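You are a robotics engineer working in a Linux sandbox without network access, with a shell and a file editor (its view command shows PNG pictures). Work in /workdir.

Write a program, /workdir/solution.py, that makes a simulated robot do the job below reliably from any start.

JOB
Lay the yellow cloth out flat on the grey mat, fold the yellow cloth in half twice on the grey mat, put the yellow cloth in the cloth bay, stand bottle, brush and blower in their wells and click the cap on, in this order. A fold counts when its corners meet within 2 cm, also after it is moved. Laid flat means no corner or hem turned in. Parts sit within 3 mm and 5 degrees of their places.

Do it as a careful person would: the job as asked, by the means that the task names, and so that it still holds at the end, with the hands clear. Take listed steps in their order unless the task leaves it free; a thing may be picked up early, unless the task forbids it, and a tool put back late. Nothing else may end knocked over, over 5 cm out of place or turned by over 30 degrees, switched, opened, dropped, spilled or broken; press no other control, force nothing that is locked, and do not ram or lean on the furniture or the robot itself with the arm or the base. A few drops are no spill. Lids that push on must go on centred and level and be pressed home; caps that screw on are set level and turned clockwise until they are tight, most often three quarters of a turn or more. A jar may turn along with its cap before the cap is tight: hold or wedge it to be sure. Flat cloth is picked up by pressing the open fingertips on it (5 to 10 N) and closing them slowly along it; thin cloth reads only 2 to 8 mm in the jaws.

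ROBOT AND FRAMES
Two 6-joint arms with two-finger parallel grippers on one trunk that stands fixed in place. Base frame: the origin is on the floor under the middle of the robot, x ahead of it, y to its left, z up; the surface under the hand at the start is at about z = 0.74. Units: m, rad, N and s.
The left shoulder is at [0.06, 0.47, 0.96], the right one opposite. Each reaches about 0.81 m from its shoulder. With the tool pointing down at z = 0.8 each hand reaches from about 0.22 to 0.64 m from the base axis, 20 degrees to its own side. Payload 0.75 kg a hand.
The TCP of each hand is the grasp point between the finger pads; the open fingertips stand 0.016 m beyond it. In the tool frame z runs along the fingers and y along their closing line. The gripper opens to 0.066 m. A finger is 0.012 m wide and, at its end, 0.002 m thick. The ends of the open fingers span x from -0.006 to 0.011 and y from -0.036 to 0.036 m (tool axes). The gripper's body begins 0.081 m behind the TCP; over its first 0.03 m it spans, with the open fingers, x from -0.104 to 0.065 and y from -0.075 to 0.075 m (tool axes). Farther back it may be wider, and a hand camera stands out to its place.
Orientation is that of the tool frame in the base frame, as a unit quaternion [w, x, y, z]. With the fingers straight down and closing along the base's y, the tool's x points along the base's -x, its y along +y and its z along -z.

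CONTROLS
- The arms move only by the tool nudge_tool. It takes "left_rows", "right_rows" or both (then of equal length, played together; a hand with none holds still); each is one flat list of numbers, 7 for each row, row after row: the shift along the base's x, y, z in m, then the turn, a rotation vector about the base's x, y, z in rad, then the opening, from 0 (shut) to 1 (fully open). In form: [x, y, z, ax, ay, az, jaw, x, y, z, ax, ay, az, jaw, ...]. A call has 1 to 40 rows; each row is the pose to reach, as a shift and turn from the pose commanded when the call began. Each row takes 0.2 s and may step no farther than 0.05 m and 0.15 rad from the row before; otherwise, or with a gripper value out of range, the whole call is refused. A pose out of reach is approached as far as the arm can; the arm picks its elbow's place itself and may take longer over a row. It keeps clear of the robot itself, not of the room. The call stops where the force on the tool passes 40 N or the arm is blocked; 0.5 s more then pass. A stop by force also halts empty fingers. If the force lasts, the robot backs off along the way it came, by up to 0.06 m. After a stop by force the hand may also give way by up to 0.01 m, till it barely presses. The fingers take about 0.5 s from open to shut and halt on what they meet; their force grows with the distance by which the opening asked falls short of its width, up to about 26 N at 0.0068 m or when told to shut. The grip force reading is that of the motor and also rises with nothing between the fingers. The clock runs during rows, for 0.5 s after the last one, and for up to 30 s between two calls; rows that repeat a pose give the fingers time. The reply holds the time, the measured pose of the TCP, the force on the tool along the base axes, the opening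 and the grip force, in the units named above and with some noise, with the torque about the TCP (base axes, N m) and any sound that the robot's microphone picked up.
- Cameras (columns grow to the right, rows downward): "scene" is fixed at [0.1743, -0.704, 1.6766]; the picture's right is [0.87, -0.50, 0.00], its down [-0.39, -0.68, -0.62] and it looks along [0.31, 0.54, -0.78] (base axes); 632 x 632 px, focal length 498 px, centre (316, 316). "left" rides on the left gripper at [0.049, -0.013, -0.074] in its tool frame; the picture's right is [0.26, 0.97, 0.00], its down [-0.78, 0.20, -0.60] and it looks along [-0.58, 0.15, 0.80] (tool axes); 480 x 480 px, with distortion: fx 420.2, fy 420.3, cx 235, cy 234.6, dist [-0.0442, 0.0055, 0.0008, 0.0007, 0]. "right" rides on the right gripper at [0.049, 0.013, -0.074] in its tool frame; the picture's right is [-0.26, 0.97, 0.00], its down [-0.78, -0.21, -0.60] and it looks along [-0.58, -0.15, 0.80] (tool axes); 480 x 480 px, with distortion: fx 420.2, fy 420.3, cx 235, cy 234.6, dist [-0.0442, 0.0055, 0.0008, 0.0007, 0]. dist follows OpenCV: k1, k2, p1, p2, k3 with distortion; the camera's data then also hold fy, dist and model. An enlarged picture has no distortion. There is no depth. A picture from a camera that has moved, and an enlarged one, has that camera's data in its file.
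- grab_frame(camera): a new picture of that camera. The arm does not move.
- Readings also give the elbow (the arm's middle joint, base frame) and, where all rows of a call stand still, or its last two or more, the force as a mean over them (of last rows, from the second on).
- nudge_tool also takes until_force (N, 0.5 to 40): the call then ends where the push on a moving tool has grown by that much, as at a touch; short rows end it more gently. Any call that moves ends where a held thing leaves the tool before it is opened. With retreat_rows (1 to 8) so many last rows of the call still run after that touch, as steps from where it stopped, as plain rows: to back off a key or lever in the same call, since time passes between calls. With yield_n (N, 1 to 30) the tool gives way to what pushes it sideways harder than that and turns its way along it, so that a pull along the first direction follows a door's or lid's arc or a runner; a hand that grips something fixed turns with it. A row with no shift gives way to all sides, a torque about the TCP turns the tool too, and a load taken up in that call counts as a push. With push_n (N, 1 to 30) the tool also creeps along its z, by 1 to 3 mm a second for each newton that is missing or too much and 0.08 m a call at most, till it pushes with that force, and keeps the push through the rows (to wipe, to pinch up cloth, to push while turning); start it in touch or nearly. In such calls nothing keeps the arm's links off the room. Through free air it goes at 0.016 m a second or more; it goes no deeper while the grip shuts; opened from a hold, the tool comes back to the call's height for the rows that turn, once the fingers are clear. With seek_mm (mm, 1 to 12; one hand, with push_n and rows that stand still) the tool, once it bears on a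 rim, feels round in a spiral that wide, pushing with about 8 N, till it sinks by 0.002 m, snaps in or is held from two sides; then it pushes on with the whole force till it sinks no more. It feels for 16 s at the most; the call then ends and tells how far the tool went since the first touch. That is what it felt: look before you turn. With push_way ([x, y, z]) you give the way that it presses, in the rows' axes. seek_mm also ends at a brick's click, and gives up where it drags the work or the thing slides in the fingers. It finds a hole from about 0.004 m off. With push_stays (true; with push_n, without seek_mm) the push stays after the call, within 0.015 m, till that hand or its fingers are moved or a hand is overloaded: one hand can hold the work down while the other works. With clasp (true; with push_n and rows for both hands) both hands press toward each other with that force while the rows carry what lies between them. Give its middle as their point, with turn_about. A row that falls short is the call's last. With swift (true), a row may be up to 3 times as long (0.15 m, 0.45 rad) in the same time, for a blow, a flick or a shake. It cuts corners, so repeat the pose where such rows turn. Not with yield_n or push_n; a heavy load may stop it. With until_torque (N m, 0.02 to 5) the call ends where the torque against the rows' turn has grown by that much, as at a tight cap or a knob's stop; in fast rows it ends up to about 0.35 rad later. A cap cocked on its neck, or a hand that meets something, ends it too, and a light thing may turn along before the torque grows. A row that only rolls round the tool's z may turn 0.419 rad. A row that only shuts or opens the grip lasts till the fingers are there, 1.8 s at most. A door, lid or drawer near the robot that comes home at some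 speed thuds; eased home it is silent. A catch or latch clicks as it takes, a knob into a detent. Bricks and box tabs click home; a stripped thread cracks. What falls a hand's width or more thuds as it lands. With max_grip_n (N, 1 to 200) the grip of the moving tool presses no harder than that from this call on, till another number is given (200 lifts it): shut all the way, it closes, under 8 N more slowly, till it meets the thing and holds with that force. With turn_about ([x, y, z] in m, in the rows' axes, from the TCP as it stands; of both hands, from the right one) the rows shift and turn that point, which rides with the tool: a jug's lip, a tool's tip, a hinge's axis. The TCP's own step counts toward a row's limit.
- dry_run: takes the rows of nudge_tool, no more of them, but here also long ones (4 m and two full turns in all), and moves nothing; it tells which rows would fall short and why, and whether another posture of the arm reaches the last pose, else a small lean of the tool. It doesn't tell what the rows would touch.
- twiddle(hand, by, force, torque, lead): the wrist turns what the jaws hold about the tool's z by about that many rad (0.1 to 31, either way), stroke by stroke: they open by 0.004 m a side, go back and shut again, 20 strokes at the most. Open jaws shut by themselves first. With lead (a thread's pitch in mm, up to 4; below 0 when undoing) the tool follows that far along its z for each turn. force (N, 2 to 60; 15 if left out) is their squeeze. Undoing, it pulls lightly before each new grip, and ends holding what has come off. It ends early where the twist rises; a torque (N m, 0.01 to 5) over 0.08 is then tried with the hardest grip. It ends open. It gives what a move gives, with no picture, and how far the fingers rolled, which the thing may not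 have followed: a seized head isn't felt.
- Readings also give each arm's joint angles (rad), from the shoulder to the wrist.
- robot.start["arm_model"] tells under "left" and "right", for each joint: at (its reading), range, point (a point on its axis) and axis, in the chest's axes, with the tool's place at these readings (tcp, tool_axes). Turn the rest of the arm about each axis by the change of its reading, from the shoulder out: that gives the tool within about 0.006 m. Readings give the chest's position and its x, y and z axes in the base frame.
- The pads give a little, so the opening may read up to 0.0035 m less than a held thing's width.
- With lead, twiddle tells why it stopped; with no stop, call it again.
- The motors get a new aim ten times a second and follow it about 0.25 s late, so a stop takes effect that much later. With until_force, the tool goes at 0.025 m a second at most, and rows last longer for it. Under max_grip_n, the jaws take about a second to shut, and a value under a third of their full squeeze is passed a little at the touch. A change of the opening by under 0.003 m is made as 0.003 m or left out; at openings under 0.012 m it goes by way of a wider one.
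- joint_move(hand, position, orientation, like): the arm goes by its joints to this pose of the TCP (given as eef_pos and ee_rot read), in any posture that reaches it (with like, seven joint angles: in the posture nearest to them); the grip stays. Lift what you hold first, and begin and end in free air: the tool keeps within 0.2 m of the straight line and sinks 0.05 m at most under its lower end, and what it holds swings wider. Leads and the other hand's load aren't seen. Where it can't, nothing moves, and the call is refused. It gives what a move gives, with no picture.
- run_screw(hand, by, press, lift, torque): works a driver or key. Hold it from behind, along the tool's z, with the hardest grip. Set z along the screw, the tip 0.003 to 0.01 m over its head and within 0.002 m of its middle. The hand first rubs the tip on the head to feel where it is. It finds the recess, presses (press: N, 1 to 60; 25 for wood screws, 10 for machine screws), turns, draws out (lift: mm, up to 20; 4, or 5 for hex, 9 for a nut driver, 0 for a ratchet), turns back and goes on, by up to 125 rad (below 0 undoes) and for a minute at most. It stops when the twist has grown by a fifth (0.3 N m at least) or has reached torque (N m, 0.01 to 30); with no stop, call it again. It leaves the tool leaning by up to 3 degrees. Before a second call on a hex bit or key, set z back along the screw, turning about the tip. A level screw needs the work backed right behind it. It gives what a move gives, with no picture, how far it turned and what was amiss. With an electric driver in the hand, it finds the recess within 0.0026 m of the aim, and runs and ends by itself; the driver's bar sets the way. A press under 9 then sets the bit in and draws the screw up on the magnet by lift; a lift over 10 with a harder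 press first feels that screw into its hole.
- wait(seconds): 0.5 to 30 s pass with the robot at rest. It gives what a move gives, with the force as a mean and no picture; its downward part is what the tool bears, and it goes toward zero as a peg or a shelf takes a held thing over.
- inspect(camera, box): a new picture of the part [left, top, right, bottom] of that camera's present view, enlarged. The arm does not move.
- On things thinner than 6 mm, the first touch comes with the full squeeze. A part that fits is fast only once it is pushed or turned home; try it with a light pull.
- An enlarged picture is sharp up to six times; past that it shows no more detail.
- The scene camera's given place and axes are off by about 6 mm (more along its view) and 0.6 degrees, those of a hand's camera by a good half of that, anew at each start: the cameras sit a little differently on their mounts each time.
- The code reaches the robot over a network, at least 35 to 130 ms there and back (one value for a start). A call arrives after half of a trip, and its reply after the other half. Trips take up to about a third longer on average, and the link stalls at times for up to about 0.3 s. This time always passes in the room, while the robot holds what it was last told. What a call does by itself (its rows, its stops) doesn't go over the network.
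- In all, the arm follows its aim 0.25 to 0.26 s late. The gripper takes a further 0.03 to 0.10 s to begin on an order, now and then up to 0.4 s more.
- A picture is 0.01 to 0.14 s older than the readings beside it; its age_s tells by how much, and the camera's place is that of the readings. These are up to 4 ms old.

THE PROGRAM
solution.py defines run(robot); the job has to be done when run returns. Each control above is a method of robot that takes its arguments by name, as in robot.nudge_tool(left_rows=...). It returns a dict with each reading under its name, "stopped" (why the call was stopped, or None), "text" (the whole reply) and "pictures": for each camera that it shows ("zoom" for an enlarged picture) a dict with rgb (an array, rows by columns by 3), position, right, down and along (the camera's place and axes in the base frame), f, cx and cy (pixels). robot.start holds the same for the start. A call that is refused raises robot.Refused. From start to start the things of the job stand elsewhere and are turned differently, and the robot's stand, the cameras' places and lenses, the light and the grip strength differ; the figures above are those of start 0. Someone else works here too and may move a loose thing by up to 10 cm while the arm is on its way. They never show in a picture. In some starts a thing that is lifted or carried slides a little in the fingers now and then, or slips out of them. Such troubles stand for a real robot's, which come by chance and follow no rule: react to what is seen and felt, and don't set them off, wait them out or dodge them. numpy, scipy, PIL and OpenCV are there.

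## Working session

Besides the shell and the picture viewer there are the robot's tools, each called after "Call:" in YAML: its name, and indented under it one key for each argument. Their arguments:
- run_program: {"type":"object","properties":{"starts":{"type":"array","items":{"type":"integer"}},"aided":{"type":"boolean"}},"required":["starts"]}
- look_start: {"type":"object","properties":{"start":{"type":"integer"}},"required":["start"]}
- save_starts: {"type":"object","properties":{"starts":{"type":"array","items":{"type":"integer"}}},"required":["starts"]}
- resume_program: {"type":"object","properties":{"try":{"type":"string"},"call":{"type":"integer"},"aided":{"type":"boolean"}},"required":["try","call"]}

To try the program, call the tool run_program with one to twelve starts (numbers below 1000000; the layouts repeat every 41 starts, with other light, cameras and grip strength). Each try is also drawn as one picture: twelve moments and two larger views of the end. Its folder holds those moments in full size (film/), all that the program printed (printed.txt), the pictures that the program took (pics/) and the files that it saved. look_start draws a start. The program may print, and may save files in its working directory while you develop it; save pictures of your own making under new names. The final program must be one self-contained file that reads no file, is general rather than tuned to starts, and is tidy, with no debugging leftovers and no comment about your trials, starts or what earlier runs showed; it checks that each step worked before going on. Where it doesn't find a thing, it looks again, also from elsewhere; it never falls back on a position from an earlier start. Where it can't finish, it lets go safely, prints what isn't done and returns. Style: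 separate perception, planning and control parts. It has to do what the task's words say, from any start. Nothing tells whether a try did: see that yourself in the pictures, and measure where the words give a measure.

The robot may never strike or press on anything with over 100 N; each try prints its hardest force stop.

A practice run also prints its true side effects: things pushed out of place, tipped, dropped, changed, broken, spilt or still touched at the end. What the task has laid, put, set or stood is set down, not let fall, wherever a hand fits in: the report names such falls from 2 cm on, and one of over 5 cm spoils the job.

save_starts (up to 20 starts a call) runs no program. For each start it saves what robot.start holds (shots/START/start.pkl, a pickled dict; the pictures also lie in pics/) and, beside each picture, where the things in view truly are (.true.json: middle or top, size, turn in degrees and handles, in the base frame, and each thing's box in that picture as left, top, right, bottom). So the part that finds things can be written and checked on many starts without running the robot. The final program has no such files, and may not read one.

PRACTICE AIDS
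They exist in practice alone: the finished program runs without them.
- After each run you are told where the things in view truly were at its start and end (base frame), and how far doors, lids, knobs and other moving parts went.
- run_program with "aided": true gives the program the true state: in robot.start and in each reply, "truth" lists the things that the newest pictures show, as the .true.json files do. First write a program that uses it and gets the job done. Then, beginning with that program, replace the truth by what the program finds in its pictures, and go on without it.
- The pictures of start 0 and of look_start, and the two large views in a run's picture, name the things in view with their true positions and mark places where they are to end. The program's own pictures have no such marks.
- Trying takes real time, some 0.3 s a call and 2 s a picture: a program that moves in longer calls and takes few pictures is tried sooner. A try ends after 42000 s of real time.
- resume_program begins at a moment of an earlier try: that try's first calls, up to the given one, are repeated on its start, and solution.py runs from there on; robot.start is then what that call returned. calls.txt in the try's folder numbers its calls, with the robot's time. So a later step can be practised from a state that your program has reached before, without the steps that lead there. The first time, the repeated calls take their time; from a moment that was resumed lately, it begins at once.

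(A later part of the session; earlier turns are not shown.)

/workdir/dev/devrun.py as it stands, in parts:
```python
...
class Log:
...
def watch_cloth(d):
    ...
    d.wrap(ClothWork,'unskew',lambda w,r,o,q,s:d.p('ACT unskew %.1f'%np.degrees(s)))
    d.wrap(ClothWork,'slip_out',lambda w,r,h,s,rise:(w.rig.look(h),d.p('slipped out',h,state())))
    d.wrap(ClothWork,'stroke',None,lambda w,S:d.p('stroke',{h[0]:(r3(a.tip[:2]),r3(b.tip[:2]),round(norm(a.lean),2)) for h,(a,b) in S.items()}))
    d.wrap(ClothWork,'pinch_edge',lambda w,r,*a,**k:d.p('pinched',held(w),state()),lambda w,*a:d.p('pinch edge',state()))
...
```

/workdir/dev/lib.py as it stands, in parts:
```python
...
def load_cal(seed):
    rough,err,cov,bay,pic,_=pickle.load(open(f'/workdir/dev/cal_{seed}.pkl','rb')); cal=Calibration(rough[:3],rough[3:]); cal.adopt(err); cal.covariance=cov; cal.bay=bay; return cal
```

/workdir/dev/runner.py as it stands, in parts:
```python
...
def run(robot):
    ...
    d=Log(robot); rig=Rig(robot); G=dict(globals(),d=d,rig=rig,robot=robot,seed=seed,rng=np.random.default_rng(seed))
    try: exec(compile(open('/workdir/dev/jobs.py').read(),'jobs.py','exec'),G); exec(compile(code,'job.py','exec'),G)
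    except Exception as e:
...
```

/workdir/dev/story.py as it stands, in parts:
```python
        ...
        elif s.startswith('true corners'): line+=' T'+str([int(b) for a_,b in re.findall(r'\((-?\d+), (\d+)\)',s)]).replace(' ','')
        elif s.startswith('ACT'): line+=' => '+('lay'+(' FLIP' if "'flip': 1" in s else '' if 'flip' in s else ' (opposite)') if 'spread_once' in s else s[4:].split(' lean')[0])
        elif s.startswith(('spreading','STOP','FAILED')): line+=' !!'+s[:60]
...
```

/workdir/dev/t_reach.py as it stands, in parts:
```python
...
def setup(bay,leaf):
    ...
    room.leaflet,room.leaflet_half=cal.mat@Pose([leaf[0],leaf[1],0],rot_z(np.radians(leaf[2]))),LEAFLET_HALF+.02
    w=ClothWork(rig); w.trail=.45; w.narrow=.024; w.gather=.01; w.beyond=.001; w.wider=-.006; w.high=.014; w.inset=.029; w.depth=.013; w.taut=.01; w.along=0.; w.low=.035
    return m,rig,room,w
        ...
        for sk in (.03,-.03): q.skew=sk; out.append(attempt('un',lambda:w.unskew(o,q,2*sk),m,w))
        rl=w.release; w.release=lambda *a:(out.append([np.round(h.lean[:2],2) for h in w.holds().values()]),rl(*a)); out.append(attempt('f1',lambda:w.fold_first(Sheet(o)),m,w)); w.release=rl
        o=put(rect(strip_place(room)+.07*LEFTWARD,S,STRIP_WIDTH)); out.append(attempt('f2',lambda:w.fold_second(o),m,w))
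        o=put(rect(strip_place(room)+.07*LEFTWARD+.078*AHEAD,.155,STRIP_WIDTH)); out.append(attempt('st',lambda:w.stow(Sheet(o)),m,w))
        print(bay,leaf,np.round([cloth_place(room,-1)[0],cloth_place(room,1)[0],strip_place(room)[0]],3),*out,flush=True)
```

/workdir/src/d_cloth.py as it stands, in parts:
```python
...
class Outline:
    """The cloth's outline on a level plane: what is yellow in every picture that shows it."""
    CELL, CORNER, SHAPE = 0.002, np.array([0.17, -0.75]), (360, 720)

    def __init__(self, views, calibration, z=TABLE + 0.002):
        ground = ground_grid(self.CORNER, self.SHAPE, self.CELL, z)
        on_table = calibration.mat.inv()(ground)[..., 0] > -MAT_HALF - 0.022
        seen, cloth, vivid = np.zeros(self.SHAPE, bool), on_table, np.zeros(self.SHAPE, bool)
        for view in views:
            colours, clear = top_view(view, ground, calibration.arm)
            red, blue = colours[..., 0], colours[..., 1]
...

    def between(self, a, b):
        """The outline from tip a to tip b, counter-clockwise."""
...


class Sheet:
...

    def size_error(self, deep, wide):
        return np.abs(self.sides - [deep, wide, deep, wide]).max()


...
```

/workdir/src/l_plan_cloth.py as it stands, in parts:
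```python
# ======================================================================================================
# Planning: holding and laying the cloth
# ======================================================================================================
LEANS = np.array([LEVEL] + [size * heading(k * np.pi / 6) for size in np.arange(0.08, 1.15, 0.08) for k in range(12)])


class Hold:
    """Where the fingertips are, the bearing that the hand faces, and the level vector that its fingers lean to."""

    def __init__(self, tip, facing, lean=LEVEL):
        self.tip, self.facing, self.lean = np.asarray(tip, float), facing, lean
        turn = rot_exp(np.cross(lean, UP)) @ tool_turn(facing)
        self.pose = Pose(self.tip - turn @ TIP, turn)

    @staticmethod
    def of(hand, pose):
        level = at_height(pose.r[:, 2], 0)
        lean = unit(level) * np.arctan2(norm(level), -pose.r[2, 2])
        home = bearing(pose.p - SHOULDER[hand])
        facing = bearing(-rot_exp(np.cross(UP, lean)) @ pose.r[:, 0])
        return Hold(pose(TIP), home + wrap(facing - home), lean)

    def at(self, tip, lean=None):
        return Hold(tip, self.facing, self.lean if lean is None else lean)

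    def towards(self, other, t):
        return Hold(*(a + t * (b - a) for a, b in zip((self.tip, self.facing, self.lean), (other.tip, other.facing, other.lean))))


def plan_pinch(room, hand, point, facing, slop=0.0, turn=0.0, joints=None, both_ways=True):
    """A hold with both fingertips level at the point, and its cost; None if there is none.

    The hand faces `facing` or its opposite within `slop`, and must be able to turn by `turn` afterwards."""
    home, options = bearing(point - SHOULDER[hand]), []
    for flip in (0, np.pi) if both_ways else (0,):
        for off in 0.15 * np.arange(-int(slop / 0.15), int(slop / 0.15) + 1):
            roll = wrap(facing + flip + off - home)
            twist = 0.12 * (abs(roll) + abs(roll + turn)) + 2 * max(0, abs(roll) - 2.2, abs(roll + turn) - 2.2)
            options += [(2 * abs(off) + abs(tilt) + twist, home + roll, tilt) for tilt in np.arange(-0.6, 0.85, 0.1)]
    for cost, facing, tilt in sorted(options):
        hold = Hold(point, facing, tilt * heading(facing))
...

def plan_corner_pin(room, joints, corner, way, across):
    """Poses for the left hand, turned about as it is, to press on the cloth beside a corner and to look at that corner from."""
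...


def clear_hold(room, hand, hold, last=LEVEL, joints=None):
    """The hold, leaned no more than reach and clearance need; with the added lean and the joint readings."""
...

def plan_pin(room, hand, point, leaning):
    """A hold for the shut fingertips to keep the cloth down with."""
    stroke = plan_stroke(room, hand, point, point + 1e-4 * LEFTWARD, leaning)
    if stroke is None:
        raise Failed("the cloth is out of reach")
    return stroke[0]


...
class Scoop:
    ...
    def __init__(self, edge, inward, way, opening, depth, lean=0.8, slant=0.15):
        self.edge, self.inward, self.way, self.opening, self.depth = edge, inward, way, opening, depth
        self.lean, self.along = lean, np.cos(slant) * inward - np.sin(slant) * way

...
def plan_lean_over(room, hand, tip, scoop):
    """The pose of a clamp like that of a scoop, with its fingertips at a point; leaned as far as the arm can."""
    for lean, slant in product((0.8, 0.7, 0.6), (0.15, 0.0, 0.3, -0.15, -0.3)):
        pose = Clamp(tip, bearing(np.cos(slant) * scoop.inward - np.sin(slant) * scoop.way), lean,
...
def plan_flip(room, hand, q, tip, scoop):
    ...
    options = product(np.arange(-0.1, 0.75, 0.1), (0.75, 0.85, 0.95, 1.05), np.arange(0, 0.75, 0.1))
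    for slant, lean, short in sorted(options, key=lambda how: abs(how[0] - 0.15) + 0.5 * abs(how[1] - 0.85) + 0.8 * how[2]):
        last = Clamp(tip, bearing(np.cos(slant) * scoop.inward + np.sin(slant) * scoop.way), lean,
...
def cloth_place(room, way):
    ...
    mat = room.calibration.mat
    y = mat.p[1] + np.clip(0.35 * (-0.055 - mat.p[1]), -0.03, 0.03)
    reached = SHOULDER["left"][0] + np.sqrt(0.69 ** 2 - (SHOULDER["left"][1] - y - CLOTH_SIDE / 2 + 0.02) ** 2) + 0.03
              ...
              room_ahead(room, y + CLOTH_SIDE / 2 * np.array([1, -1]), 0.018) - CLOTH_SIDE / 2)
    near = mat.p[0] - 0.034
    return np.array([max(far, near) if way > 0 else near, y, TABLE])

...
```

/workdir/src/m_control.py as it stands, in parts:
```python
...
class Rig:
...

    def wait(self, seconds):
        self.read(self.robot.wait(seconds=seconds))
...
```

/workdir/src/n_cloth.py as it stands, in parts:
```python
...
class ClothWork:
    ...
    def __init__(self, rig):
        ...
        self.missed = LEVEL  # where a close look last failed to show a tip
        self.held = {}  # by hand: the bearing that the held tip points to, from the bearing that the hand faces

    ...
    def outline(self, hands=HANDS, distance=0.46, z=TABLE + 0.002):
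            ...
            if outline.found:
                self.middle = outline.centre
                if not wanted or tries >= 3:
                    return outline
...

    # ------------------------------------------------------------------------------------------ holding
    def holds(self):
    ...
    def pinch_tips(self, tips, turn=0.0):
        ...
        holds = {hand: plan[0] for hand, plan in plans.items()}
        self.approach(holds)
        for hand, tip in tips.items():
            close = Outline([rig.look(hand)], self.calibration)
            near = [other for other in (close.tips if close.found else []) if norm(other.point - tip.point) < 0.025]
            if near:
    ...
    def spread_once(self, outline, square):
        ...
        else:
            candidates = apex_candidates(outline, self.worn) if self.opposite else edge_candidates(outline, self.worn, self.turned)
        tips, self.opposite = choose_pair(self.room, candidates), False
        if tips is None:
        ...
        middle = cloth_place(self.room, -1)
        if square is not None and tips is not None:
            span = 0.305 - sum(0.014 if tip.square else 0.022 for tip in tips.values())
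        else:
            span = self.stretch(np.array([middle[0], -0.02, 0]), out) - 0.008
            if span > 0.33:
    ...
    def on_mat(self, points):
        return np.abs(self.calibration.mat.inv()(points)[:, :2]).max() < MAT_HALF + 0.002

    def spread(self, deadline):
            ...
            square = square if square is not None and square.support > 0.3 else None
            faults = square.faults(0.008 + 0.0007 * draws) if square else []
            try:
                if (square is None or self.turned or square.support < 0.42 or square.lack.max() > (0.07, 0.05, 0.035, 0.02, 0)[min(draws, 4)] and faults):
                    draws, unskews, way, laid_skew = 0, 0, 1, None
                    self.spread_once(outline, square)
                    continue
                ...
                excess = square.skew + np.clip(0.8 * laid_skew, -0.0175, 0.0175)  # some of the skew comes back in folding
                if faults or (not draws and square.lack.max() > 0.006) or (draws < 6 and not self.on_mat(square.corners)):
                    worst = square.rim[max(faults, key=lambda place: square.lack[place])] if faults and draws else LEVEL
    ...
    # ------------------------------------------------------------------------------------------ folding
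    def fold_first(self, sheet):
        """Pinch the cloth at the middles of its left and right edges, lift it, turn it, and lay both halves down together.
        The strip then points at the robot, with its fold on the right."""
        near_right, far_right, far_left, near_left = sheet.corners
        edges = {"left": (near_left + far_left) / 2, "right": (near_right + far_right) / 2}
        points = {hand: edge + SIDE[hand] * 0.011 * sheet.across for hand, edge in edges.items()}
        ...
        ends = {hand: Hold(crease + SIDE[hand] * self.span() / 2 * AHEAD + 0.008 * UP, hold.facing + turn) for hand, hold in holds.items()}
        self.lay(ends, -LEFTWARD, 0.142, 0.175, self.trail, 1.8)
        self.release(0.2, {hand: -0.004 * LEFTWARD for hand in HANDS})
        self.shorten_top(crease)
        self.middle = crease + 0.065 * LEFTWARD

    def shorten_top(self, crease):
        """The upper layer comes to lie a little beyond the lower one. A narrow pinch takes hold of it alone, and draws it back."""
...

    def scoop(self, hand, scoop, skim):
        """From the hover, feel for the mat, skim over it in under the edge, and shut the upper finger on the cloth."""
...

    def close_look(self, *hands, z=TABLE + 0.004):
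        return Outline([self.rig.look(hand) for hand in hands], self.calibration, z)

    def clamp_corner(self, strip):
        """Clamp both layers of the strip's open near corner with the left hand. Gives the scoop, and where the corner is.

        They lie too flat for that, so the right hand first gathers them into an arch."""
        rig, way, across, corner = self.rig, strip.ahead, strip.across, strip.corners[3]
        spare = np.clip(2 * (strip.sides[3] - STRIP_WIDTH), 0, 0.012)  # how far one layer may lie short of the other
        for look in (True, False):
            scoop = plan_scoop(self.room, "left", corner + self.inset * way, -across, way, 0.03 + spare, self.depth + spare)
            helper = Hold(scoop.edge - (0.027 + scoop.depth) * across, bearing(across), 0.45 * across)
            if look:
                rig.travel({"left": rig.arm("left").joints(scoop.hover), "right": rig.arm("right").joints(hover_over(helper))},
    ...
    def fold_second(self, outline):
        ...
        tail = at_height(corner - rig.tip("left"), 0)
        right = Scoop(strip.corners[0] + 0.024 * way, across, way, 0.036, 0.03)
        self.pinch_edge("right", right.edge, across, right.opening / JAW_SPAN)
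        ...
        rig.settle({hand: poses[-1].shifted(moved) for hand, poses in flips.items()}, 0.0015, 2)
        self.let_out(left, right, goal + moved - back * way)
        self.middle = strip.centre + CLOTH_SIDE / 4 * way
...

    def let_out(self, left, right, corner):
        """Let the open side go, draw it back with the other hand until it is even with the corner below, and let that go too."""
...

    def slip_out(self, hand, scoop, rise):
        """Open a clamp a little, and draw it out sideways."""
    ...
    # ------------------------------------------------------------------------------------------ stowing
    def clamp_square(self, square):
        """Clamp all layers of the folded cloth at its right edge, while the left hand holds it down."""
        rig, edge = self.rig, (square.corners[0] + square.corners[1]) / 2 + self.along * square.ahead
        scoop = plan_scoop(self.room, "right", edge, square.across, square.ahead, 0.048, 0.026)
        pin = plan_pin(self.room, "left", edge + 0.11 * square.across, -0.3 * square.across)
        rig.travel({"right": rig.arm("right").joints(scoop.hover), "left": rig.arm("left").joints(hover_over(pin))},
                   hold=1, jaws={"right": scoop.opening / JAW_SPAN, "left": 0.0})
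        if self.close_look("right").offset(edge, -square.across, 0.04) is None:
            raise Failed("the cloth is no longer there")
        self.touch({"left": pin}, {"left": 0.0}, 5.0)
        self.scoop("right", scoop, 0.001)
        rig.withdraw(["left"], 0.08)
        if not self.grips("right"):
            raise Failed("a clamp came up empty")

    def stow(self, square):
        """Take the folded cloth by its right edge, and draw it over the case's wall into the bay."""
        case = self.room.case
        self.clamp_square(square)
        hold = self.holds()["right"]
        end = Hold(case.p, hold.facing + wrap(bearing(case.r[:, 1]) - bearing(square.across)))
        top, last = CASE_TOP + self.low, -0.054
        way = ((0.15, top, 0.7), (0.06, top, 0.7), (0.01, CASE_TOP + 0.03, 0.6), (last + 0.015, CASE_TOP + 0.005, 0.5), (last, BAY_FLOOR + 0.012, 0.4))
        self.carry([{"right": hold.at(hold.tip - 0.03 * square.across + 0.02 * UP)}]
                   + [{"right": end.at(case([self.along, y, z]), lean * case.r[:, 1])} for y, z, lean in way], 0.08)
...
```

```bash
cd /workdir; cp -r src src_051; cat > /tmp/e1.py <<'E'
import sys; sys.path.insert(0,'/workdir/dev')
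from sub import *
# ---- perception
sub('src/d_cloth.py',
('''    CELL, CORNER, SHAPE = 0.002, np.array([0.17, -0.75]), (360, 720)

    def __init__(self, views, calibration, z=TABLE + 0.002):
        ground = ground_grid(self.CORNER, self.SHAPE, self.CELL, z)
''','''    CELL, CORNER, SHAPE = 0.002, np.array([0.17, -0.75]), (360, 720)

    def __init__(self, views, calibration, z=TABLE + 0.002, detail=None):
        """With `detail`, only the surroundings of that point are traced, on a finer grid."""
        if detail is not None:
            self.CELL, self.CORNER, self.SHAPE = 0.0005, detail[:2] - 0.04, (160, 160)
        ground = ground_grid(self.CORNER, self.SHAPE, self.CELL, z)
'''),
('''    def between(self, a, b):''','''    def bluntness(self, corner):
        """The sharpest angle near a corner; None if it is not all seen. A turned-in corner leaves two blunt ones."""
        near = norm(self.points - corner) < 0.024 if self.found else np.zeros(0, bool)
        return self.inner_angles(0.005)[0][near].min() if near.sum() > 20 and self.known[near].all() else None

    def matches(self, earlier):
        """Whether what is seen of this outline runs along an earlier one."""
        return not (self.found and self.known.any()) or np.mean(norm(self.points[self.known, None] - earlier.points).min(1) < 0.008) > 0.8

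    def between(self, a, b):'''),
('''    def size_error(self, deep, wide):
        return np.abs(self.sides - [deep, wide, deep, wide]).max()
''','''    def excess(self, deep, wide):
        """How far the outline is from that of evenly folded cloth of this size."""
        return max(np.abs(self.sides - [deep, wide, deep, wide]).max(), 1.4 * self.ragged)
'''))
sub('src/m_control.py',('''    def wait(self, seconds):''','''    def magnify(self, view, point):
        """An enlarged picture of a point that the camera's last picture shows."""
        middle = np.clip(view.project(point), 40, view.size - 41)
        return self.look(view.camera, [*(middle - 40), *(middle + 40)])

    def wait(self, seconds):'''))
# ---- planning
cut('src/l_plan_cloth.py','def plan_corner_pin','def clear_hold','''def plan_side_pin(room, joints, tip):
    """Poses that take the right hand, turned about as it is, on to the cloth beside the left one; or None."""
    arm = room.calibration.arm["right"]
    hold = Hold.of("right", arm.tool(joints["right"]))
    for share in (0.7, 0.85, 1.0):
        pin = hold.at(tip, share * hold.lean).pose
        poses = [pin.shifted(0.025 * UP), pin]
        path = straight_path(arm, joints["right"], poses)
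        if path is not None and all(room.clearance("right", q, 0.0) > 0 and room.arms_apart({**joints, "right": q}) > 0.008 for q in path[::2]):
            return poses
    return None


''')
sub('src/l_plan_cloth.py',
('''def plan_pin(room, hand, point, leaning):
    """A hold for the shut fingertips to keep the cloth down with."""
    stroke = plan_stroke(room, hand, point, point + 1e-4 * LEFTWARD, leaning)
    if stroke is None:
        raise Failed("the cloth is out of reach")
    return stroke[0]
''','''def plan_pin(room, hand, points, leaning):
    """A hold for the shut fingertips to keep the cloth down with, at the first of the points in reach; or None."""
    strokes = (plan_stroke(room, hand, point, point + 1e-4 * LEFTWARD, leaning) for point in points)
    return next((stroke[0] for stroke in strokes if stroke), None)
'''),
('''        self.lean, self.along = lean, np.cos''','''        self.lean, self.slant, self.along = lean, slant, np.cos'''),
('''    for lean, slant in product((0.8, 0.7, 0.6), (0.15, 0.0, 0.3, -0.15, -0.3)):''','''    for lean, slant in product((0.8, 0.7, 0.6), (0.0, 0.15, -0.15, 0.3, -0.3)):'''),
('abs(how[0] - 0.15) + 0.5','abs(how[0] - scoop.slant) + 0.5'),
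('np.clip(0.35 * (-0.055 - mat.p[1]), -0.03, 0.03)','np.clip(0.3 * (-0.055 - mat.p[1]), -0.022, 0.022)'),
('''    near = mat.p[0] - 0.034
    return np.array([max(far, near) if way > 0 else near, y, TABLE])''','''    return np.array([max(far, mat.p[0] - 0.029) if way > 0 else mat.p[0] - 0.034, y, TABLE])'''))
# ---- control
N='src/n_cloth.py'
sub(N,
('''                self.middle = outline.centre
                if not wanted''','''                self.middle, self.views = outline.centre, views[-len(targets):]
                if not wanted'''),
('''        self.held = {}  # by hand''','''        self.views = []  # the pictures last taken for an outline
        self.held = {}  # by hand'''),
('''    # ------------------------------------------------------------------------------------------ holding''',
'''    def close_look(self, *hands, z=TABLE + 0.004):
        return Outline([self.rig.look(hand) for hand in hands], self.calibration, z)

    def turned_in(self, corner):
        """Whether an enlarged picture shows a corner cut short."""
        rig, angles = self.rig, []
        for view in self.views + [rig.look("scene")]:
            if top_view(view, circle(*corner[:2], 0.012, TABLE, 6), self.calibration.arm)[1].all():
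                angles.append(Outline([rig.magnify(view, corner)], self.calibration, detail=corner).bluntness(corner))
        self.angles = angles
        return any(angle is not None and angle > 2.1 for angle in angles)

    # ------------------------------------------------------------------------------------------ holding'''),
('''    def close_look(self, *hands, z=TABLE + 0.004):
        return Outline([self.rig.look(hand) for hand in hands], self.calibration, z)

    def clamp_corner''','''    def clamp_corner'''),
('''        if square is not None and tips is not None:
            span = 0.305 - sum(0.014 if tip.square else 0.022 for tip in tips.values())
        else:
''','''        span = 0.305 - sum(0.014 if tip.square else 0.022 for tip in (tips or {}).values())
        if square is None or tips is None or self.span() < span - 0.02:
'''),
('''        else:
            candidates = apex_candidates''','''        elif outline.area > 0.42 * CLOTH_SIDE ** 2 and Sheet(outline).sides.min() < 0.18 and Sheet(outline).ragged < 0.02:
            candidates = []  # it lies doubled, and would stay so between two hands
        else:
            candidates = apex_candidates'''),
('< MAT_HALF + 0.002','< MAT_HALF + 0.003'),
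('not self.on_mat(square.corners)','not self.on_mat(outline.points)'),
('''            faults = square.faults(0.008 + 0.0007 * draws) if square else []
''','''            faults = square.faults(0.008 + 0.0007 * draws) if square else []
            if square and not self.turned and square.support > 0.6:
                ears = [place for place in (0, 16, 32, 48) if square.lack[place] < 0.02 and self.turned_in(square.rim[place])]
                faults += ears if draws < 3 else []
'''),
('''    def fold_first(self, sheet):''','''    def fold_first(self, outline):'''),
('''        near_right, far_right, far_left, near_left = sheet.corners
''','''        sheet = Sheet(outline)
        near_right, far_right, far_left, near_left = sheet.corners
'''),
('''        self.approach(holds)
        self.pinch(holds, {hand: 0.55''','''        self.approach(holds)
        if not self.close_look(*HANDS).matches(outline):
            raise Failed("the cloth is no longer there")
        self.pinch(holds, {hand: 0.55'''),
('0.175, self.trail, 1.8)','0.175, 0.45, 1.8)'),
('        self.shorten_top(crease)\n',''),
('corner + self.inset * way, -across, way, 0.03 + spare, self.depth + spare','corner + 0.029 * way, -across, way, 0.03 + spare, 0.013 + spare'),
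('''across, way, 0.036, 0.03)''','''across, way, 0.036, 0.03, slant=0.0)'''),
('''        self.let_out(left, right, goal + moved - back * way)''','''        self.let_out(left, right)'''),
)
cut(N,'    def shorten_top','    def scoop(','')
cut(N,'    def let_out','    def slip_out','''    def let_out(self, left, right):
        """Let the folded side go first, and hold the upper half down with that hand while the corners are let go."""
        rig = self.rig
        self.slip_out("right", right, 0.022)
        poses = self.pin and plan_side_pin(self.room, rig.joints, at_height(rig.tip("left") + 0.05 * left.inward - 0.005 * left.way, TABLE))
        if poses:
            rig.glide({"right": poses}, 0.08, jaws={"right": 0.0})
        self.v.update(pin=bool(poses))
        self.slip_out("left", left, 0.004)
        rig.shift({hand: [0.028 * UP + share * left.inward for share in (0, -0.01, -0.02)] for hand in HANDS}, 0.06)
        rig.withdraw(HANDS, 0.03)

''')
cut(N,'    def clamp_square',None,'''    def clamp_square(self, square):
        """Clamp all layers of the folded cloth at its right edge, while the left hand holds it down if it can."""
        rig, edge = self.rig, (square.corners[0] + square.corners[1]) / 2
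        scoop = plan_scoop(self.room, "right", edge, square.across, square.ahead, 0.048, 0.026)
        points = [edge + across * square.across - back * square.ahead for back in (0, 0.025, 0.05) for across in (0.11, 0.13)]
        pin = plan_pin(self.room, "left", points, -0.3 * square.across)
        aside = rig.arm("left").joints(hover_over(pin)) if pin else resting_joints(self.room, "left")
        rig.travel({"right": rig.arm("right").joints(scoop.hover), "left": aside}, hold=1, jaws={"right": scoop.opening / JAW_SPAN, "left": 0.0})
        if self.close_look("right").offset(edge, -square.across, 0.04) is None:
            raise Failed("the cloth is no longer there")
        if pin:
            self.touch({"left": pin}, {"left": 0.0}, 5.0)
        self.scoop("right", scoop, 0.001)
        if pin:
            rig.withdraw(["left"], 0.08)
        if not self.grips("right"):
            raise Failed("a clamp came up empty")

    def stow(self, outline):
        """Take the folded cloth by its right edge, and draw it over the case's wall into the bay."""
        case, square = self.room.case, Sheet(outline)
        self.clamp_square(square)
        hold = self.holds()["right"]
        end = Hold(case.p, hold.facing + wrap(bearing(case.r[:, 1]) - bearing(square.across)))
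        top, last = CASE_TOP + self.low, -0.054
        way = ((0.15, top, 0.7), (0.06, top, 0.7), (0.01, CASE_TOP + 0.03, 0.6), (last + 0.015, CASE_TOP + 0.005, 0.5), (last, BAY_FLOOR + 0.012, 0.4))
        self.carry([{"right": hold.at(hold.tip - 0.03 * square.across + 0.02 * UP)}]
                   + [{"right": end.at(case([0, y, z]), lean * case.r[:, 1])} for y, z, lean in way], 0.08)
        self.release(0.35, {"right": -0.006 * case.r[:, 1] + 0.004 * UP})
        self.middle = case([0, 0, TABLE])

    def take_back(self, outline):
        """Lift cloth that has come to lie badly on the case, and lay it on the mat."""
        case = self.room.case
        point = case(at_height(np.clip(case.inv()(outline.centre), -0.06, 0.06), BAY_FLOOR + 0.002))
        plan = plan_pinch(self.room, "right", point, 0.0, 1.6)
        if plan is None:
            raise Failed("the cloth is out of reach")
        self.approach({"right": plan[0]})
        self.pinch({"right": plan[0]}, {"right": 0.7})
        if not self.grips("right"):
            raise Failed("a pinch came up empty")
        self.drag("right", cloth_place(self.room, -1) + 0.012 * UP - 0.06 * LEFTWARD, 0.0, hang=True)
        self.release(0.6)
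        self.middle = cloth_place(self.room, -1)
''')
open('/workdir/src/q_job.py','w').write('''# ======================================================================================================
# The job
# ======================================================================================================
class Job:
    """The steps in their order. Each begins with a look at what the one before has left."""
    CLOTH_TIME = 1500  # s; after that the cloth is given up
    REFOLD_TIME = 1000  # s; after that a doubtful fold is let stand

    def __init__(self, robot):
        self.rig = Rig(robot)
        self.cloth = self.parts = None
        self.stage = 0  # of the cloth: 0 not folded, 1 folded once, 2 folded twice, 3 brought to the bay
        self.doubts = []
        self.undone = ["lay the cloth flat, fold it twice and put it in the bay"] + [
            f"stand the {name} in its well" for name in WELLS] + ["click the cap on"]

    def check_fold(self, outline, deep, what):
        """Fails unless the cloth has the outline of an even fold; late in the job, a fair one will do."""
        excess = Sheet(outline).excess(deep, STRIP_WIDTH)
        if excess > (0.018 if self.rig.clock < self.REFOLD_TIME else 0.06):
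            self.stage = 0
            raise Failed(f"{what} is uneven")
        self.doubts += [f"{what} may be uneven"] * bool(excess > 0.018)

    def advance_cloth(self):
        """The cloth's next step. Gives whether it is seen folded in the bay."""
        cloth, room = self.cloth, self.rig.room
        if self.stage == 0:
            self.doubts = []
            cloth.fold_first(cloth.spread(self.CLOTH_TIME))
        elif self.stage == 1:
            outline = cloth.outline(distance=0.38)
            self.check_fold(outline, CLOTH_SIDE - 0.003, "the first fold")
            cloth.fold_second(outline)
        elif self.stage == 2:
            self.parts.find_case()
            outline = cloth.outline(distance=0.3)
            self.check_fold(outline, STRIP_WIDTH + 0.002, "the second fold")
            cloth.stow(outline)
        else:
            self.parts.find_case()
            outline = cloth.outline(["right"], 0.3, BAY_FLOOR + 0.004)
            reach = np.abs(room.case.inv()(outline.points[outline.known])[:, :2]).max()
            if reach < BAY_HALF + 0.006 and Sheet(outline).excess(STRIP_WIDTH + 0.002, STRIP_WIDTH) < 0.04:
                return True
            self.stage = 0
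            cloth.take_back(outline)
            raise Failed("it did not lie well in the bay")
        self.stage += 1
        return False

    def pack_cloth(self):
        """A step that fails is tried again; cloth that is not as that step needs it is spread anew."""
        failures = 0
        while True:
            try:
                if self.advance_cloth():
                    break
                failures = 0
            except Failed as trouble:
                print("the cloth:", trouble)
                self.cloth.put_down()
                failures += 1
                if self.rig.clock > self.CLOTH_TIME or failures > 8:
                    raise
                self.stage = self.stage if failures < 4 else 0
        self.rig.room.bay_filled = True

    def do(self):
        self.parts = PartWork(self.rig, survey(self.rig))
        self.cloth = ClothWork(self.rig)
        self.parts.clear_the_way()
        self.pack_cloth()
        self.undone.pop(0)
        for name in PROFILES:
            self.parts.seat(name)
            self.undone.pop(0)

    def stand_clear(self):
        """Set down what is still held, and take the hands away."""
        for step in ([self.cloth.put_down, lambda: self.rig.rest(*HANDS)] if self.cloth else []):
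            try:
                step()
            except (Failed, self.rig.robot.Refused) as trouble:
                print("standing clear:", trouble)


def run(robot):
    job = Job(robot)
    try:
        job.do()
    except (Failed, robot.Refused) as trouble:
        print("Stopped:", trouble)
    job.stand_clear()
    print("; ".join(["Not done: " + ", ".join(job.undone) if job.undone else "Done"] + job.doubts))
''')
E
python /tmp/e1.py; sed -n 1,21p dev/lib.py; grep -h "f1 trail\| f2 " runs/051_*/log.txt | sed 's/{.*}//' | cut -c1-150
```

```text
import os,glob,pickle,sys,json
os.environ.setdefault('OMP_NUM_THREADS','1'); os.environ.setdefault('OPENBLAS_NUM_THREADS','1')
for _f in sorted(glob.glob('/workdir/src/*.py')): exec(compile(open(_f).read(),_f,'exec'))
np.set_printoptions(precision=4,suppress=True,linewidth=170)
from montage import montage
def rd_joints(r):
    return {h:np.array(r[h+'_joint angles'])[[0,1,3,4,5,6]]*[SIDE[h],1,1,SIDE[h],1,SIDE[h]] for h in HANDS}
def mkview(cam,pic,r): return View(cam,pic,rd_joints(r),{h:r[h+'_opening'] for h in HANDS})
def shot(i):
    s=pickle.load(open(f'/workdir/shots/{i}/start.pkl','rb')); T={}
    for c in ['scene','left','right']:
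        for x in json.load(open(f'/workdir/shots/{i}/pics/000_{c}.true.json'))['things']: T[x['name']]=x
    return {c:mkview(c,s['pictures'][c],s) for c in s['pictures']},T
SHOTS=list(range(46))+[82,83,1000,2001]
def load_log(run):
    L=pickle.load(open(f'/workdir/runs/{run}/log.pkl','rb'))
    for e in L:
        v=View.__new__(View); v.__dict__.update(e['view']); v.pose=Pose(*v.pose); v.read=Pose(*v.read); e['v']=v
    return L
def load_cal(seed):
    rough,err,cov,bay,pic,_=pickle.load(open(f'/workdir/dev/cal_{seed}.pkl','rb')); cal=Calibration(rough[:3],rough[3:]); cal.adopt(err); cal.covariance=cov; cal.bay=bay; return cal
[182 338] f1 trail 0.45 top-bottom far/near [-9, -9, 0] [2, 4, 2] sheet [313, 156, 316, 153] 6 [6, 4, 5, 2] 182
[240 416] f2  max 14 near-far [-3, 3, 11] sheet [162, 167, 164, 155] 7 [3, 8, 5, 3] 240
[217 387] f1 trail 0.45 top-bottom far/near [-3, -8, 7] [1, 1, 3] sheet [314, 158, 321, 155] 6 [2, 2, 1, 4] 217
[276 468] f2  max 11 near-far [1, -3, 6] sheet [162, 159, 154, 156] 8 [2, 2, 0, 2] 276
[164 293] f1 trail 0.45 top-bottom far/near [1, -14, 10] [3, -16, 6] sheet [322, 161, 315, 153] 5 [2, 0, 5, 1] 164
[221 366] f2  max 17 near-far [0, 3, 5] sheet [164, 170, 157, 156] 8 [0, 7, 5, 2] 221
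[248 406] f1 trail 0.45 top-bottom far/near [4, -2, 1] [-2, 2, 4] sheet [313, 159, 320, 149] 9 [3, 3, 1, 4] 248
[308 480] f2  max 27 near-far [10, -20, 7] sheet [156, 182, 159, 146] 12 [0, 7, 10, 5] 308
[200 349] f1 trail 0.45 top-bottom far/near [0, -5, 2] [-1, 3, 1] sheet [315, 161, 314, 152] 8 [5, 1, 5, 1] 200
[258 425] f2  max 56 near-far [32, -43, 1] sheet [157, 209, 166, 157] 22 [1, 13, 29, 2] 258
[256 436] f1 trail 0.45 top-bottom far/near [5, -3, -1] [-2, -3, 3] sheet [316, 155, 317, 151] 4 [3, 1, 2, 2] 256
[313 518] f2  max 27 near-far [15, -16, -1] sheet [166, 181, 138, 149] 10 [1, 4, 1, 2] 313
[210 356] f1 trail 0.45 top-bottom far/near [2, -3, 0] [0, 4, 3] sheet [314, 163, 319, 148] 6 [2, 1, 0, 5] 210
[269 433] f2  max 33 near-far [14, -25, -2] sheet [179, 192, 154, 152] 11 [1, 18, 6, 1] 269
[215 378] f1 trail 0.45 top-bottom far/near [-17, -14, -1] [1, 10, 0] sheet [326, 162, 310, 152] 7 [1, 4, 1, 4] 215
[272 451] f2  max 47 near-far [35, -21, 1] sheet [156, 187, 162, 159] 22 [0, 6, 25, 3] 272
[194 381] f1 trail 0.45 top-bottom far/near [-10, 4, 0] [-7, 14, 6] sheet [317, 162, 317, 151] 12 [2, 6, 6, 6] 194
[252 458] f2  max 45 near-far [20, -23, 11] sheet [160, 194, 169, 146] 15 [1, 1, 18, 4] 252
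```

```bash
cd /workdir; cat > /tmp/e2.py <<'E'
import sys; sys.path.insert(0,'/workdir/dev')
from sub import *
N='src/n_cloth.py'
sub(N,('outline.centre, views[-len(targets):]','outline.centre, list({view.camera: view for view in views}.values())'),
('the pictures last taken for an outline',"each hand's last picture for an outline"),
('''            if square and not self.turned and square.support > 0.6:
                ears = [place for place in (0, 16, 32, 48) if square.lack[place] < 0.02 and self.turned_in(square.rim[place])]
''','''            if square and square.support > 0.6:
                ears = self.turned_in(square)
'''))
cut(N,'    def turned_in','    # ------------------------------------------------------------------------------------------ holding','''    def turned_in(self, square):
        """The places of the corners that an enlarged picture shows cut short."""
        rig, places, self.angles = self.rig, set(), []
        for view, place in product(self.views + [rig.look("scene")], (0, 16, 32, 48)):
            corner = square.rim[place]
            if square.lack[place] < 0.02 and top_view(view, circle(*corner[:2], 0.012, TABLE, 6), self.calibration.arm)[1].all():
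                angle = Outline([rig.magnify(view, corner)], self.calibration, detail=corner).bluntness(corner)
                self.angles.append((place, view.camera, angle))
                if angle is not None and angle > 2.1:
                    places.add(place)
        return sorted(places)

''')
sub('dev/t_reach.py',("w.trail=.45; w.narrow=.024; w.gather=.01; w.beyond=.001; w.wider=-.006; w.high=.014; w.inset=.029; w.depth=.013; w.taut=.01; w.along=0.; w.low=.035","w.beyond=.001; w.wider=0.; w.high=.014; w.taut=.002; w.low=.035; w.pin=True"),
("w.fold_first(Sheet(o))","w.fold_first(o)"),("w.stow(Sheet(o))","w.stow(o)"),("w.fold_second(o),m,w))","w.fold_second(o),m,w)); out.append({k:w.v.get(k) for k in ('back','pin')})"),
("        print(bay,leaf,","        o=put(rect(room.case.p,.155,STRIP_WIDTH)); out.append(attempt('back',lambda:w.take_back(o),m,w))\n        print(bay,leaf,"))
open('/workdir/dev/jobs.py','w').write('''class TimeUp(BaseException): pass
def setup():
    global w
    robot.rig=rig; watch_parts(d)
    w=d.work=ClothWork(rig); watch_cloth(d)
    w.beyond=.001; w.wider=0.; w.high=.014; w.taut=.002; w.low=.035; w.pin=True; w.v={}
    def after(q,r,a): d.p('   true corners',[tuple(r3(np.array(corner_truth(q,p)))) for p in (0,16,32,48)])
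    d.wrap(Square,'faults',after)
    def ears(w,r,q):
        d.events.append(dict(kind='ears',n=d.n,rim=q.rim,lack=q.lack,C=d.cloth()[0],angles=w.angles))
        d.p('   ears',r,[' '.join('%s%s'%(c[0],'-' if a is None else round(np.degrees(a))) for p,c,a in w.angles if p==k) for k in (0,16,32,48)])
    d.wrap(ClothWork,'turned_in',ears)
    def spread0(w,*a): d.stage='spread'; d.t_spread=d.clock
    d.wrap(ClothWork,'spread',lambda w,o,*a:d.P('FLAT after %d'%(d.clock-d.t_spread),d.cloth()[1],*true_shape(d.cloth()[0]),d.n),spread0)
    def f1(w,o): d.stage='f1'; d.C0=d.cloth()[0]
    def f1b(w,r,o): K=d.cloth()[0]; o=np.argsort(K[:,0]); d.far,d.near=[p[np.argsort(d.C0[p,0])] for p in (o[2:],o[:2])]
    d.wrap(ClothWork,'fold_first',f1b,f1)
    def f2(w,o): d.stage='f2'; d.sh=sh=Sheet(o); d.K0=d.cloth()[0]; d.R=np.array([sh.ahead,sh.across,UP]).T
    d.wrap(ClothWork,'fold_second',lambda w,r,o:d.P('f2',{a:r3(b) if not isinstance(b,bool) else b for a,b in w.v.items()}),f2)
    def show(what):
        K=d.cloth()[0]; m=K[d.far].mean(0)*[1,1,0]+[0,0,TABLE]; d.p(what,'far',r3((K[d.far]-m)@d.R),'near',r3((K[d.near]-m)@d.R),'near-tip',r3((K[d.near]-rig.tip('left'))@d.R),[rig.opening[h] for h in HANDS])
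    def late(w,r,*a):
        rig.look('right'); show('late'); d.p('far end moved',r3((at_height((d.cloth()[0]-d.K0)[d.far].mean(0),0)+w.v['back']*d.sh.ahead)@d.R),'seen',r3(r))
    d.wrap(ClothWork,'creep',late)
    def down(w,*a): [rig.look(h) for h in HANDS]; d.zoom(rig.tip('left')-.06*AHEAD-.06*LEFTWARD,.17); show('down')
    d.wrap(ClothWork,'let_out',lambda w,r,*a:(rig.look('left'),show('out')),down)
    d.wrap(ClothWork,'slip_out',lambda w,r,h,*a:(rig.look(h),show(h+' out')),lambda w,h,*a:h=='left' and (rig.look('left'),show('pinned')))
    def clamped(w,r,strip):
        rig.look('left'); K=d.cloth()[0]; d.p('clamped: near-seen',r3((K[d.near]-r[1])@d.R),'moved',r3((K-d.K0)[d.near]@d.R),'near-tip',r3((K[d.near]-rig.tip('left'))@d.R),rig.opening['left'])
    d.wrap(ClothWork,'clamp_corner',clamped)
    def check(job,o,deep,what):
        sh=Sheet(o); K=d.cloth()[0]; R=np.array([sh.ahead,sh.across,UP]).T; info=('sheet',r3(sh.sides),r3(sh.ragged),'excess',r3(sh.excess(deep,STRIP_WIDTH)),d.n)
        d.events.append(dict(kind='fold',stage=job.stage,n=d.n,points=o.points,known=o.known,C=K,far=d.far,near=d.near))
        if job.stage==1: d.P('F1 far/near',*[r3((K[p[1]]-K[p[0]])@R) for p in (d.far,d.near)],*info)
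        else:
            d.P('F2 max',max(misses(K)),'near-far',r3((K[d.near].mean(0)-K[d.far].mean(0))@R),*info); d.zoom(o.centre,.13)
            for v in w.views: rig.magnify(v,sh.corners[2])
    d.wrap(Job,'check_fold',None,check)
    def st(w,o): d.stage='st'; d.K0=d.cloth()[0]
    d.wrap(ClothWork,'stow',None,st)
    d.wrap(ClothWork,'clamp_square',lambda w,r,sq:(rig.look('right'),d.p('clamped square',rig.opening['right'],'moved',r3((d.cloth()[0]-d.K0)[np.r_[d.far,d.near]]))))
    def bay(w,o,hands=HANDS,distance=.46,z=0):
        if z>BAY_FLOOR:
            K=d.cloth()[0]; P=rig.room.case.inv()(o.points[o.known])[:,:2]; d.P('BAY max',max(misses(K)),r3(rig.room.case.inv()(K).mean(0)),'outline',r3(P.min(0)),r3(P.max(0)),'excess',r3(Sheet(o).excess(.155,.153)),d.n)
    d.wrap(ClothWork,'outline',bay)
    d.wrap(ClothWork,'put_down',None,lambda w:d.p('FAILED',d.stage,sys.exc_info()[1],sys.exc_info()[2] and [x.name for x in traceback.extract_tb(sys.exc_info()[2])[1:] if 'devrun' not in x.filename][-4:]))
    def seat(pw,n): d.stage='parts'
    d.wrap(PartWork,'seat',None,seat)
def corner_truth(q,place):
    C=d.cloth()[0]; c=C[norm(C-q.rim[place]).argmin()]; return c[2]-TABLE,norm((c-q.rim[place])[:2])
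def begin(limit):
    global pw,job
    def watch(rig,*a,**k):
        if d.clock>limit: raise TimeUp
    d.wrap(Rig,'send',None,watch)
    dev_start(d,rig,False); setup(); job=Job(robot); job.rig=rig
    job.parts=pw=PartWork(rig,d.views); job.cloth=w
def full():
    try:
        try:
            os.environ.get('MOCK') or pw.clear_the_way(); d.p('cleared')
            job.pack_cloth()
            for n in PROFILES: pw.seat(n)
            d.P('DONE',job.doubts)
        except Failed as e: d.P('STOPPED',e)
        job.stand_clear()
    except TimeUp: d.P('TIME UP',d.stage)
''')
sub('dev/devrun.py',("    d.wrap(ClothWork,'slip_out',lambda w,r,h,s,rise:(w.rig.look(h),d.p('slipped out',h,state())))\n",""))
sub('dev/story.py',("        elif s.startswith('ACT')","        elif s.startswith('ears'): line+=' E'+s[5:].replace(\"'\",'').replace(', ',',')\n        elif s.startswith(('F1','F2','BAY')): line+=' '+s.replace(', ',',')\n        elif s.startswith('ACT')"))
E
python /tmp/e2.py; cat > queue/all.py <<'E'
S=[0,1,2,3,7,9,16,17,22,27,29,33]; k=S.index(seed) if seed in S else 1
begin(860)
w.pin=k%2==0; w.low=[.035,.02][k//2%2]
full()
E
cd dev; python t_reach.py 0125 01 2>&1 | cut -c1-420
```

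```text
(0.473, -0.47) (0.26, 0, 0) [0.451 0.47  0.445] flip 20/0.9 [0.612 0.068] lay 23/0.7 draw+ 14/0.3 un 11/0.1 un 13/0.3 **f1: the cloth is no longer there @['attempt', '<lambda>', 'fold_first']** f2 54/1.4 {'back': np.float64(0.0), 'pin': False} st 28/0.4 back 25/0.3
(0.473, -0.47) (0.17, 0.01, 6) [0.451 0.462 0.445] flip 20/0.7 [0.602 0.068] **lay: the corner is no longer there @['<lambda>', 'spread_once', 'pinch_tips']** draw+ 13/0.2 un 11/0.2 un 13/0.2 [array([-0.01, -0.44]), array([0.13, 0.52])] f1 23/0.9 f2 53/1.4 {'back': np.float64(0.0), 'pin': False} st 28/0.5 back 25/0.5
(0.423, -0.42) (0.26, 0, 0) [0.401 0.465 0.44 ] flip 21/1.0 [0.612 0.103] lay 23/0.9 draw+ 18/0.2 un 13/0.2 un 13/0.2 [array([-0.02, -0.34]), array([0.07, 0.49])] f1 27/1.0 f2 53/1.5 {'back': np.float64(0.0), 'pin': False} st 27/0.4 back 23/0.6
(0.423, -0.42) (0.17, 0.01, 6) [0.401 0.413 0.405] flip 21/0.9 [0.554 0.103] lay 22/0.8 draw+ 16/0.3 un 11/0.2 un 13/0.2 [array([-0.01, -0.28]), array([0.09, 0.5 ])] f1 27/0.8 f2 54/1.1 {'back': np.float64(0.0), 'pin': False} st 26/0.3 back 23/0.4
(0.423, -0.52) (0.26, 0, 0) [0.401 0.428 0.44 ] flip 21/0.9 [0.597 0.018] lay 23/0.9 draw+ 16/0.2 un 11/0.2 un 14/0.2 **f1: the cloth is no longer there @['attempt', '<lambda>', 'fold_first']** f2 53/1.3 {'back': np.float64(0.0), 'pin': False} st 28/0.4 back 24/0.3
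(0.423, -0.52) (0.17, 0.01, 6) [0.401 0.412 0.405] flip 20/1.0 [0.552 0.018] lay 23/1.0 draw+ 13/0.2 un 11/0.2 un 14/0.2 [array([-0.  , -0.29]), array([0.15, 0.44])] f1 24/0.9 f2 54/1.4 {'back': np.float64(0.0), 'pin': False} st 27/0.5 back 24/0.4
(0.473, -0.37) (0.26, 0, 0) [0.451 0.515 0.445] flip 20/1.1 [0.612 0.103] lay 23/0.8 draw+ 19/0.5 un 12/0.2 un 13/0.3 [array([ 0.  , -0.46]), array([0.13, 0.52])] f1 23/0.8 f2 53/1.3 {'back': np.float64(0.0), 'pin': False} st 26/0.4 back 23/0.5
(0.473, -0.37) (0.17, 0.01, 6) [0.451 0.465 0.445] flip 20/0.9 [0.609 0.103] lay 23/0.8 draw+ 16/0.2 un 13/0.2 un 13/0.2 [array([ 0.  , -0.46]), array([0.14, 0.53])] f1 27/1.0 f2 53/1.5 {'back': np.float64(0.0), 'pin': False} st 26/0.5 back 23/0.5
```

```bash
cd /workdir/dev; cat > /tmp/t.py <<'E'
import sys; sys.path.insert(0,'/workdir/dev'); sys.argv=['x']
from t_reach import *
import lib
m,rig,room,w=setup(BAYS[0],LEAF[0]); S=CLOTH_SIDE
def dbg(room,joints,tip):
    arm = room.calibration.arm["right"]; hold = Hold.of("right", arm.tool(joints["right"])); print('now',room.arms_apart(joints),hold.lean,joints['right'])
    for more in (0,.015,.03):
      for share in (.7,.85,1,1.15):
        pin = hold.at(tip-more*LEFTWARD, share*hold.lean).pose; path = straight_path(arm, joints["right"], [pin.shifted(.025*UP),pin])
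        print(more,share,path is not None and (round(min(room.clearance("right", q, 0.0) for q in path),3),round(min(room.arms_apart({**joints, "right": q}) for q in path),3)))
lib.plan_side_pin=dbg
m.poly=rect(strip_place(room)+.07*LEFTWARD,S,STRIP_WIDTH); w.middle=m.poly.mean(0); w.fold_second(w.outline())
E
python /tmp/t.py; grep -n "def robot_balls" -A26 ../src/*.py | cut -d- -f3- | cut -c1-170
```

```text
now 0.12289314727246241 [0.0801 0.9448 0.    ] [0.2811 0.9396 1.2603 1.1936 0.9545 2.7862]
0 0.7 False
0 0.85 False
0 1 False
0 1.15 (np.float64(-0.028), np.float64(0.01))
0.015 0.7 False
0.015 0.85 False
0.015 1 (np.float64(-0.012), np.float64(0.019))
0.015 1.15 (np.float64(-0.028), np.float64(0.024))
0.03 0.7 False
0.03 0.85 False
0.03 1 (np.float64(-0.012), np.float64(0.034))
0.03 1.15 (np.float64(-0.028), np.float64(0.039))
../src/c_calib.py:395:def robot_balls(arm, q):
    """Centres and radii of balls that cover an arm; the gripper's come first."""
    _, points, tool = arm_frames(arm.hand, q + arm.zeros)
    shoulder, elbow, wrist = points[0], points[2], points[3]
    centres = np.vstack([tool(GRIPPER_BALLS[:, :3]), np.linspace(wrist, elbow, 8), np.linspace(elbow, shoulder, 8),
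                         shoulder - np.outer([0.06, 0.12], UP)])
    return arm.base(centres), np.r_[GRIPPER_BALLS[:, 3], [0.045] * 8, [0.05] * 8, 0.08, 0.11]


def table_colour(colours):
    """The commonest bluish colour among samples from the table's plane."""
    bluish = colours[(colours[:, 1] - colours[:, 0] > 0.15) & (colours[:, 1] > -0.05) & (colours[:, 2] < 8)]
    bluish = bluish[::max(1, len(bluish) // 1500)]
    if len(bluish) < 20:
        return None
    bluish = bluish[bluish[:, 2] > np.percentile(bluish[:, 2], 90) - 0.55]
    near = norm(bluish[:, None, :2] - bluish[None, :, :2]) < 0.05
    return np.median(bluish[near[near.sum(1).argmax()]], 0)


def find_fixtures(views, arms):
    """Rough (x, y, yaw) of the mat and the case from pictures, by matching top views; None if either is not seen."""
    cell, corner, shape = 0.01, np.array([-0.1, -1.1]), (120, 190)
    ground = at_height(corner + cell * np.stack(np.indices(shape), -1), BOARD_TOP)
    names = ("table", "mat", "board", "case")
    votes = np.zeros(shape + (len(names),), np.float32)
    seen = np.zeros(shape, np.float32)
```

```bash
cd /workdir/dev; python - <<'E'
from sub import *
sub('src/l_plan_cloth.py',('''    for share in (0.7, 0.85, 1.0):
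        pin = hold.at(tip, share * hold.lean).pose
''','''    for turn, lean in product(-np.sign(joints["right"][5]) * np.array([0.0, -0.3, 0.3, -0.6, 0.6]), (0.6, 0.7, 0.8)):
        pin = Hold(tip, hold.facing + turn, lean * unit(hold.lean)).pose
'''),('''def plan_side_pin(room, joints, tip):
    """Poses that take the right hand, turned about as it is,''','''def plan_side_pin(room, joints, tip):
    """Poses that take the right hand, turned little,'''),('-np.sign(joints["right"][5]) * np.array([0.0, -0.3, 0.3, -0.6, 0.6])','(0.0, -0.3, 0.3, -0.6, 0.6)'))
sub('src/n_cloth.py',('0.05 * left.inward - 0.005 * left.way','0.05 * left.inward - 0.015 * left.way'))
sub('src/d_cloth.py',('''    def matches(self, earlier):
        """Whether what is seen of this outline runs along an earlier one."""
        return not (self.found and self.known.any()) or np.mean(norm(self.points[self.known, None] - earlier.points).min(1) < 0.008) > 0.8
''','''    def overlap(self, earlier):
        """The share of what is seen of this outline that runs along an earlier one."""
        if not self.found:
            return 0.0
        return np.mean(norm(self.points[self.known, None] - earlier.points).min(1) < 0.008) if self.known.any() else 1.0
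'''))
sub('src/n_cloth.py',('if not self.close_look(*HANDS).matches(outline):','if self.close_look(*HANDS).overlap(outline) < 0.4:'))
sub('dev/jobs.py',("    def spread0(","    d.wrap(Outline,'overlap',lambda o,r,e:d.p('overlap %.2f'%r,o.found and o.known.sum()))\n    def spread0("))
E
python t_reach.py 0125 01 2>&1 | sed 's/flip.*un 1//' | cut -c1-260; cd ..; cp dev/runner.py solution.py; python dev/mock.py 2 /workdir/solution.py 2>&1 | tail -12 | cut -c1-200
```

```text
(0.473, -0.47) (0.26, 0, 0) [0.451 0.47  0.445] 3/0.3 **f1: the cloth is no longer there @['attempt', '<lambda>', 'fold_first']** f2 56/1.3 {'back': np.float64(0.0), 'pin': True} st 27/0.4 back 25/0.4
(0.473, -0.47) (0.17, 0.01, 6) [0.451 0.462 0.445] 3/0.2 [array([-0.01, -0.44]), array([0.13, 0.52])] f1 23/0.9 f2 55/1.4 {'back': np.float64(0.0), 'pin': True} st 27/0.4 back 25/0.5
(0.423, -0.42) (0.26, 0, 0) [0.401 0.465 0.44 ] 3/0.2 [array([-0.02, -0.34]), array([0.07, 0.49])] f1 27/1.0 f2 56/1.5 {'back': np.float64(0.0), 'pin': True} st 26/0.4 back 23/0.5
(0.423, -0.42) (0.17, 0.01, 6) [0.401 0.413 0.405] 3/0.1 [array([-0.01, -0.28]), array([0.09, 0.5 ])] f1 27/0.9 f2 57/1.2 {'back': np.float64(0.0), 'pin': True} st 26/0.4 back 23/0.3
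(0.423, -0.52) (0.26, 0, 0) [0.401 0.428 0.44 ] 4/0.2 [array([-0.02, -0.34]), array([0.07, 0.49])] f1 24/0.8 f2 56/1.3 {'back': np.float64(0.0), 'pin': True} st 28/0.4 back 24/0.3
(0.423, -0.52) (0.17, 0.01, 6) [0.401 0.412 0.405] 4/0.2 [array([-0.  , -0.29]), array([0.15, 0.44])] f1 24/0.7 f2 56/1.5 {'back': np.float64(0.0), 'pin': True} st 27/0.4 back 24/0.4
(0.473, -0.37) (0.26, 0, 0) [0.451 0.515 0.445] 3/0.3 [array([ 0.  , -0.46]), array([0.13, 0.52])] f1 23/0.9 f2 55/1.4 {'back': np.float64(0.0), 'pin': True} st 26/0.4 back 23/0.6
(0.473, -0.37) (0.17, 0.01, 6) [0.451 0.465 0.445] 3/0.2 [array([ 0.  , -0.46]), array([0.14, 0.53])] f1 27/1.1 f2 55/1.2 {'back': np.float64(0.0), 'pin': True} st 26/0.4 back 23/0.6
== start 2
None 00:38:23
[860] TIME UP spread
real 38
sim 860 calls 535
```

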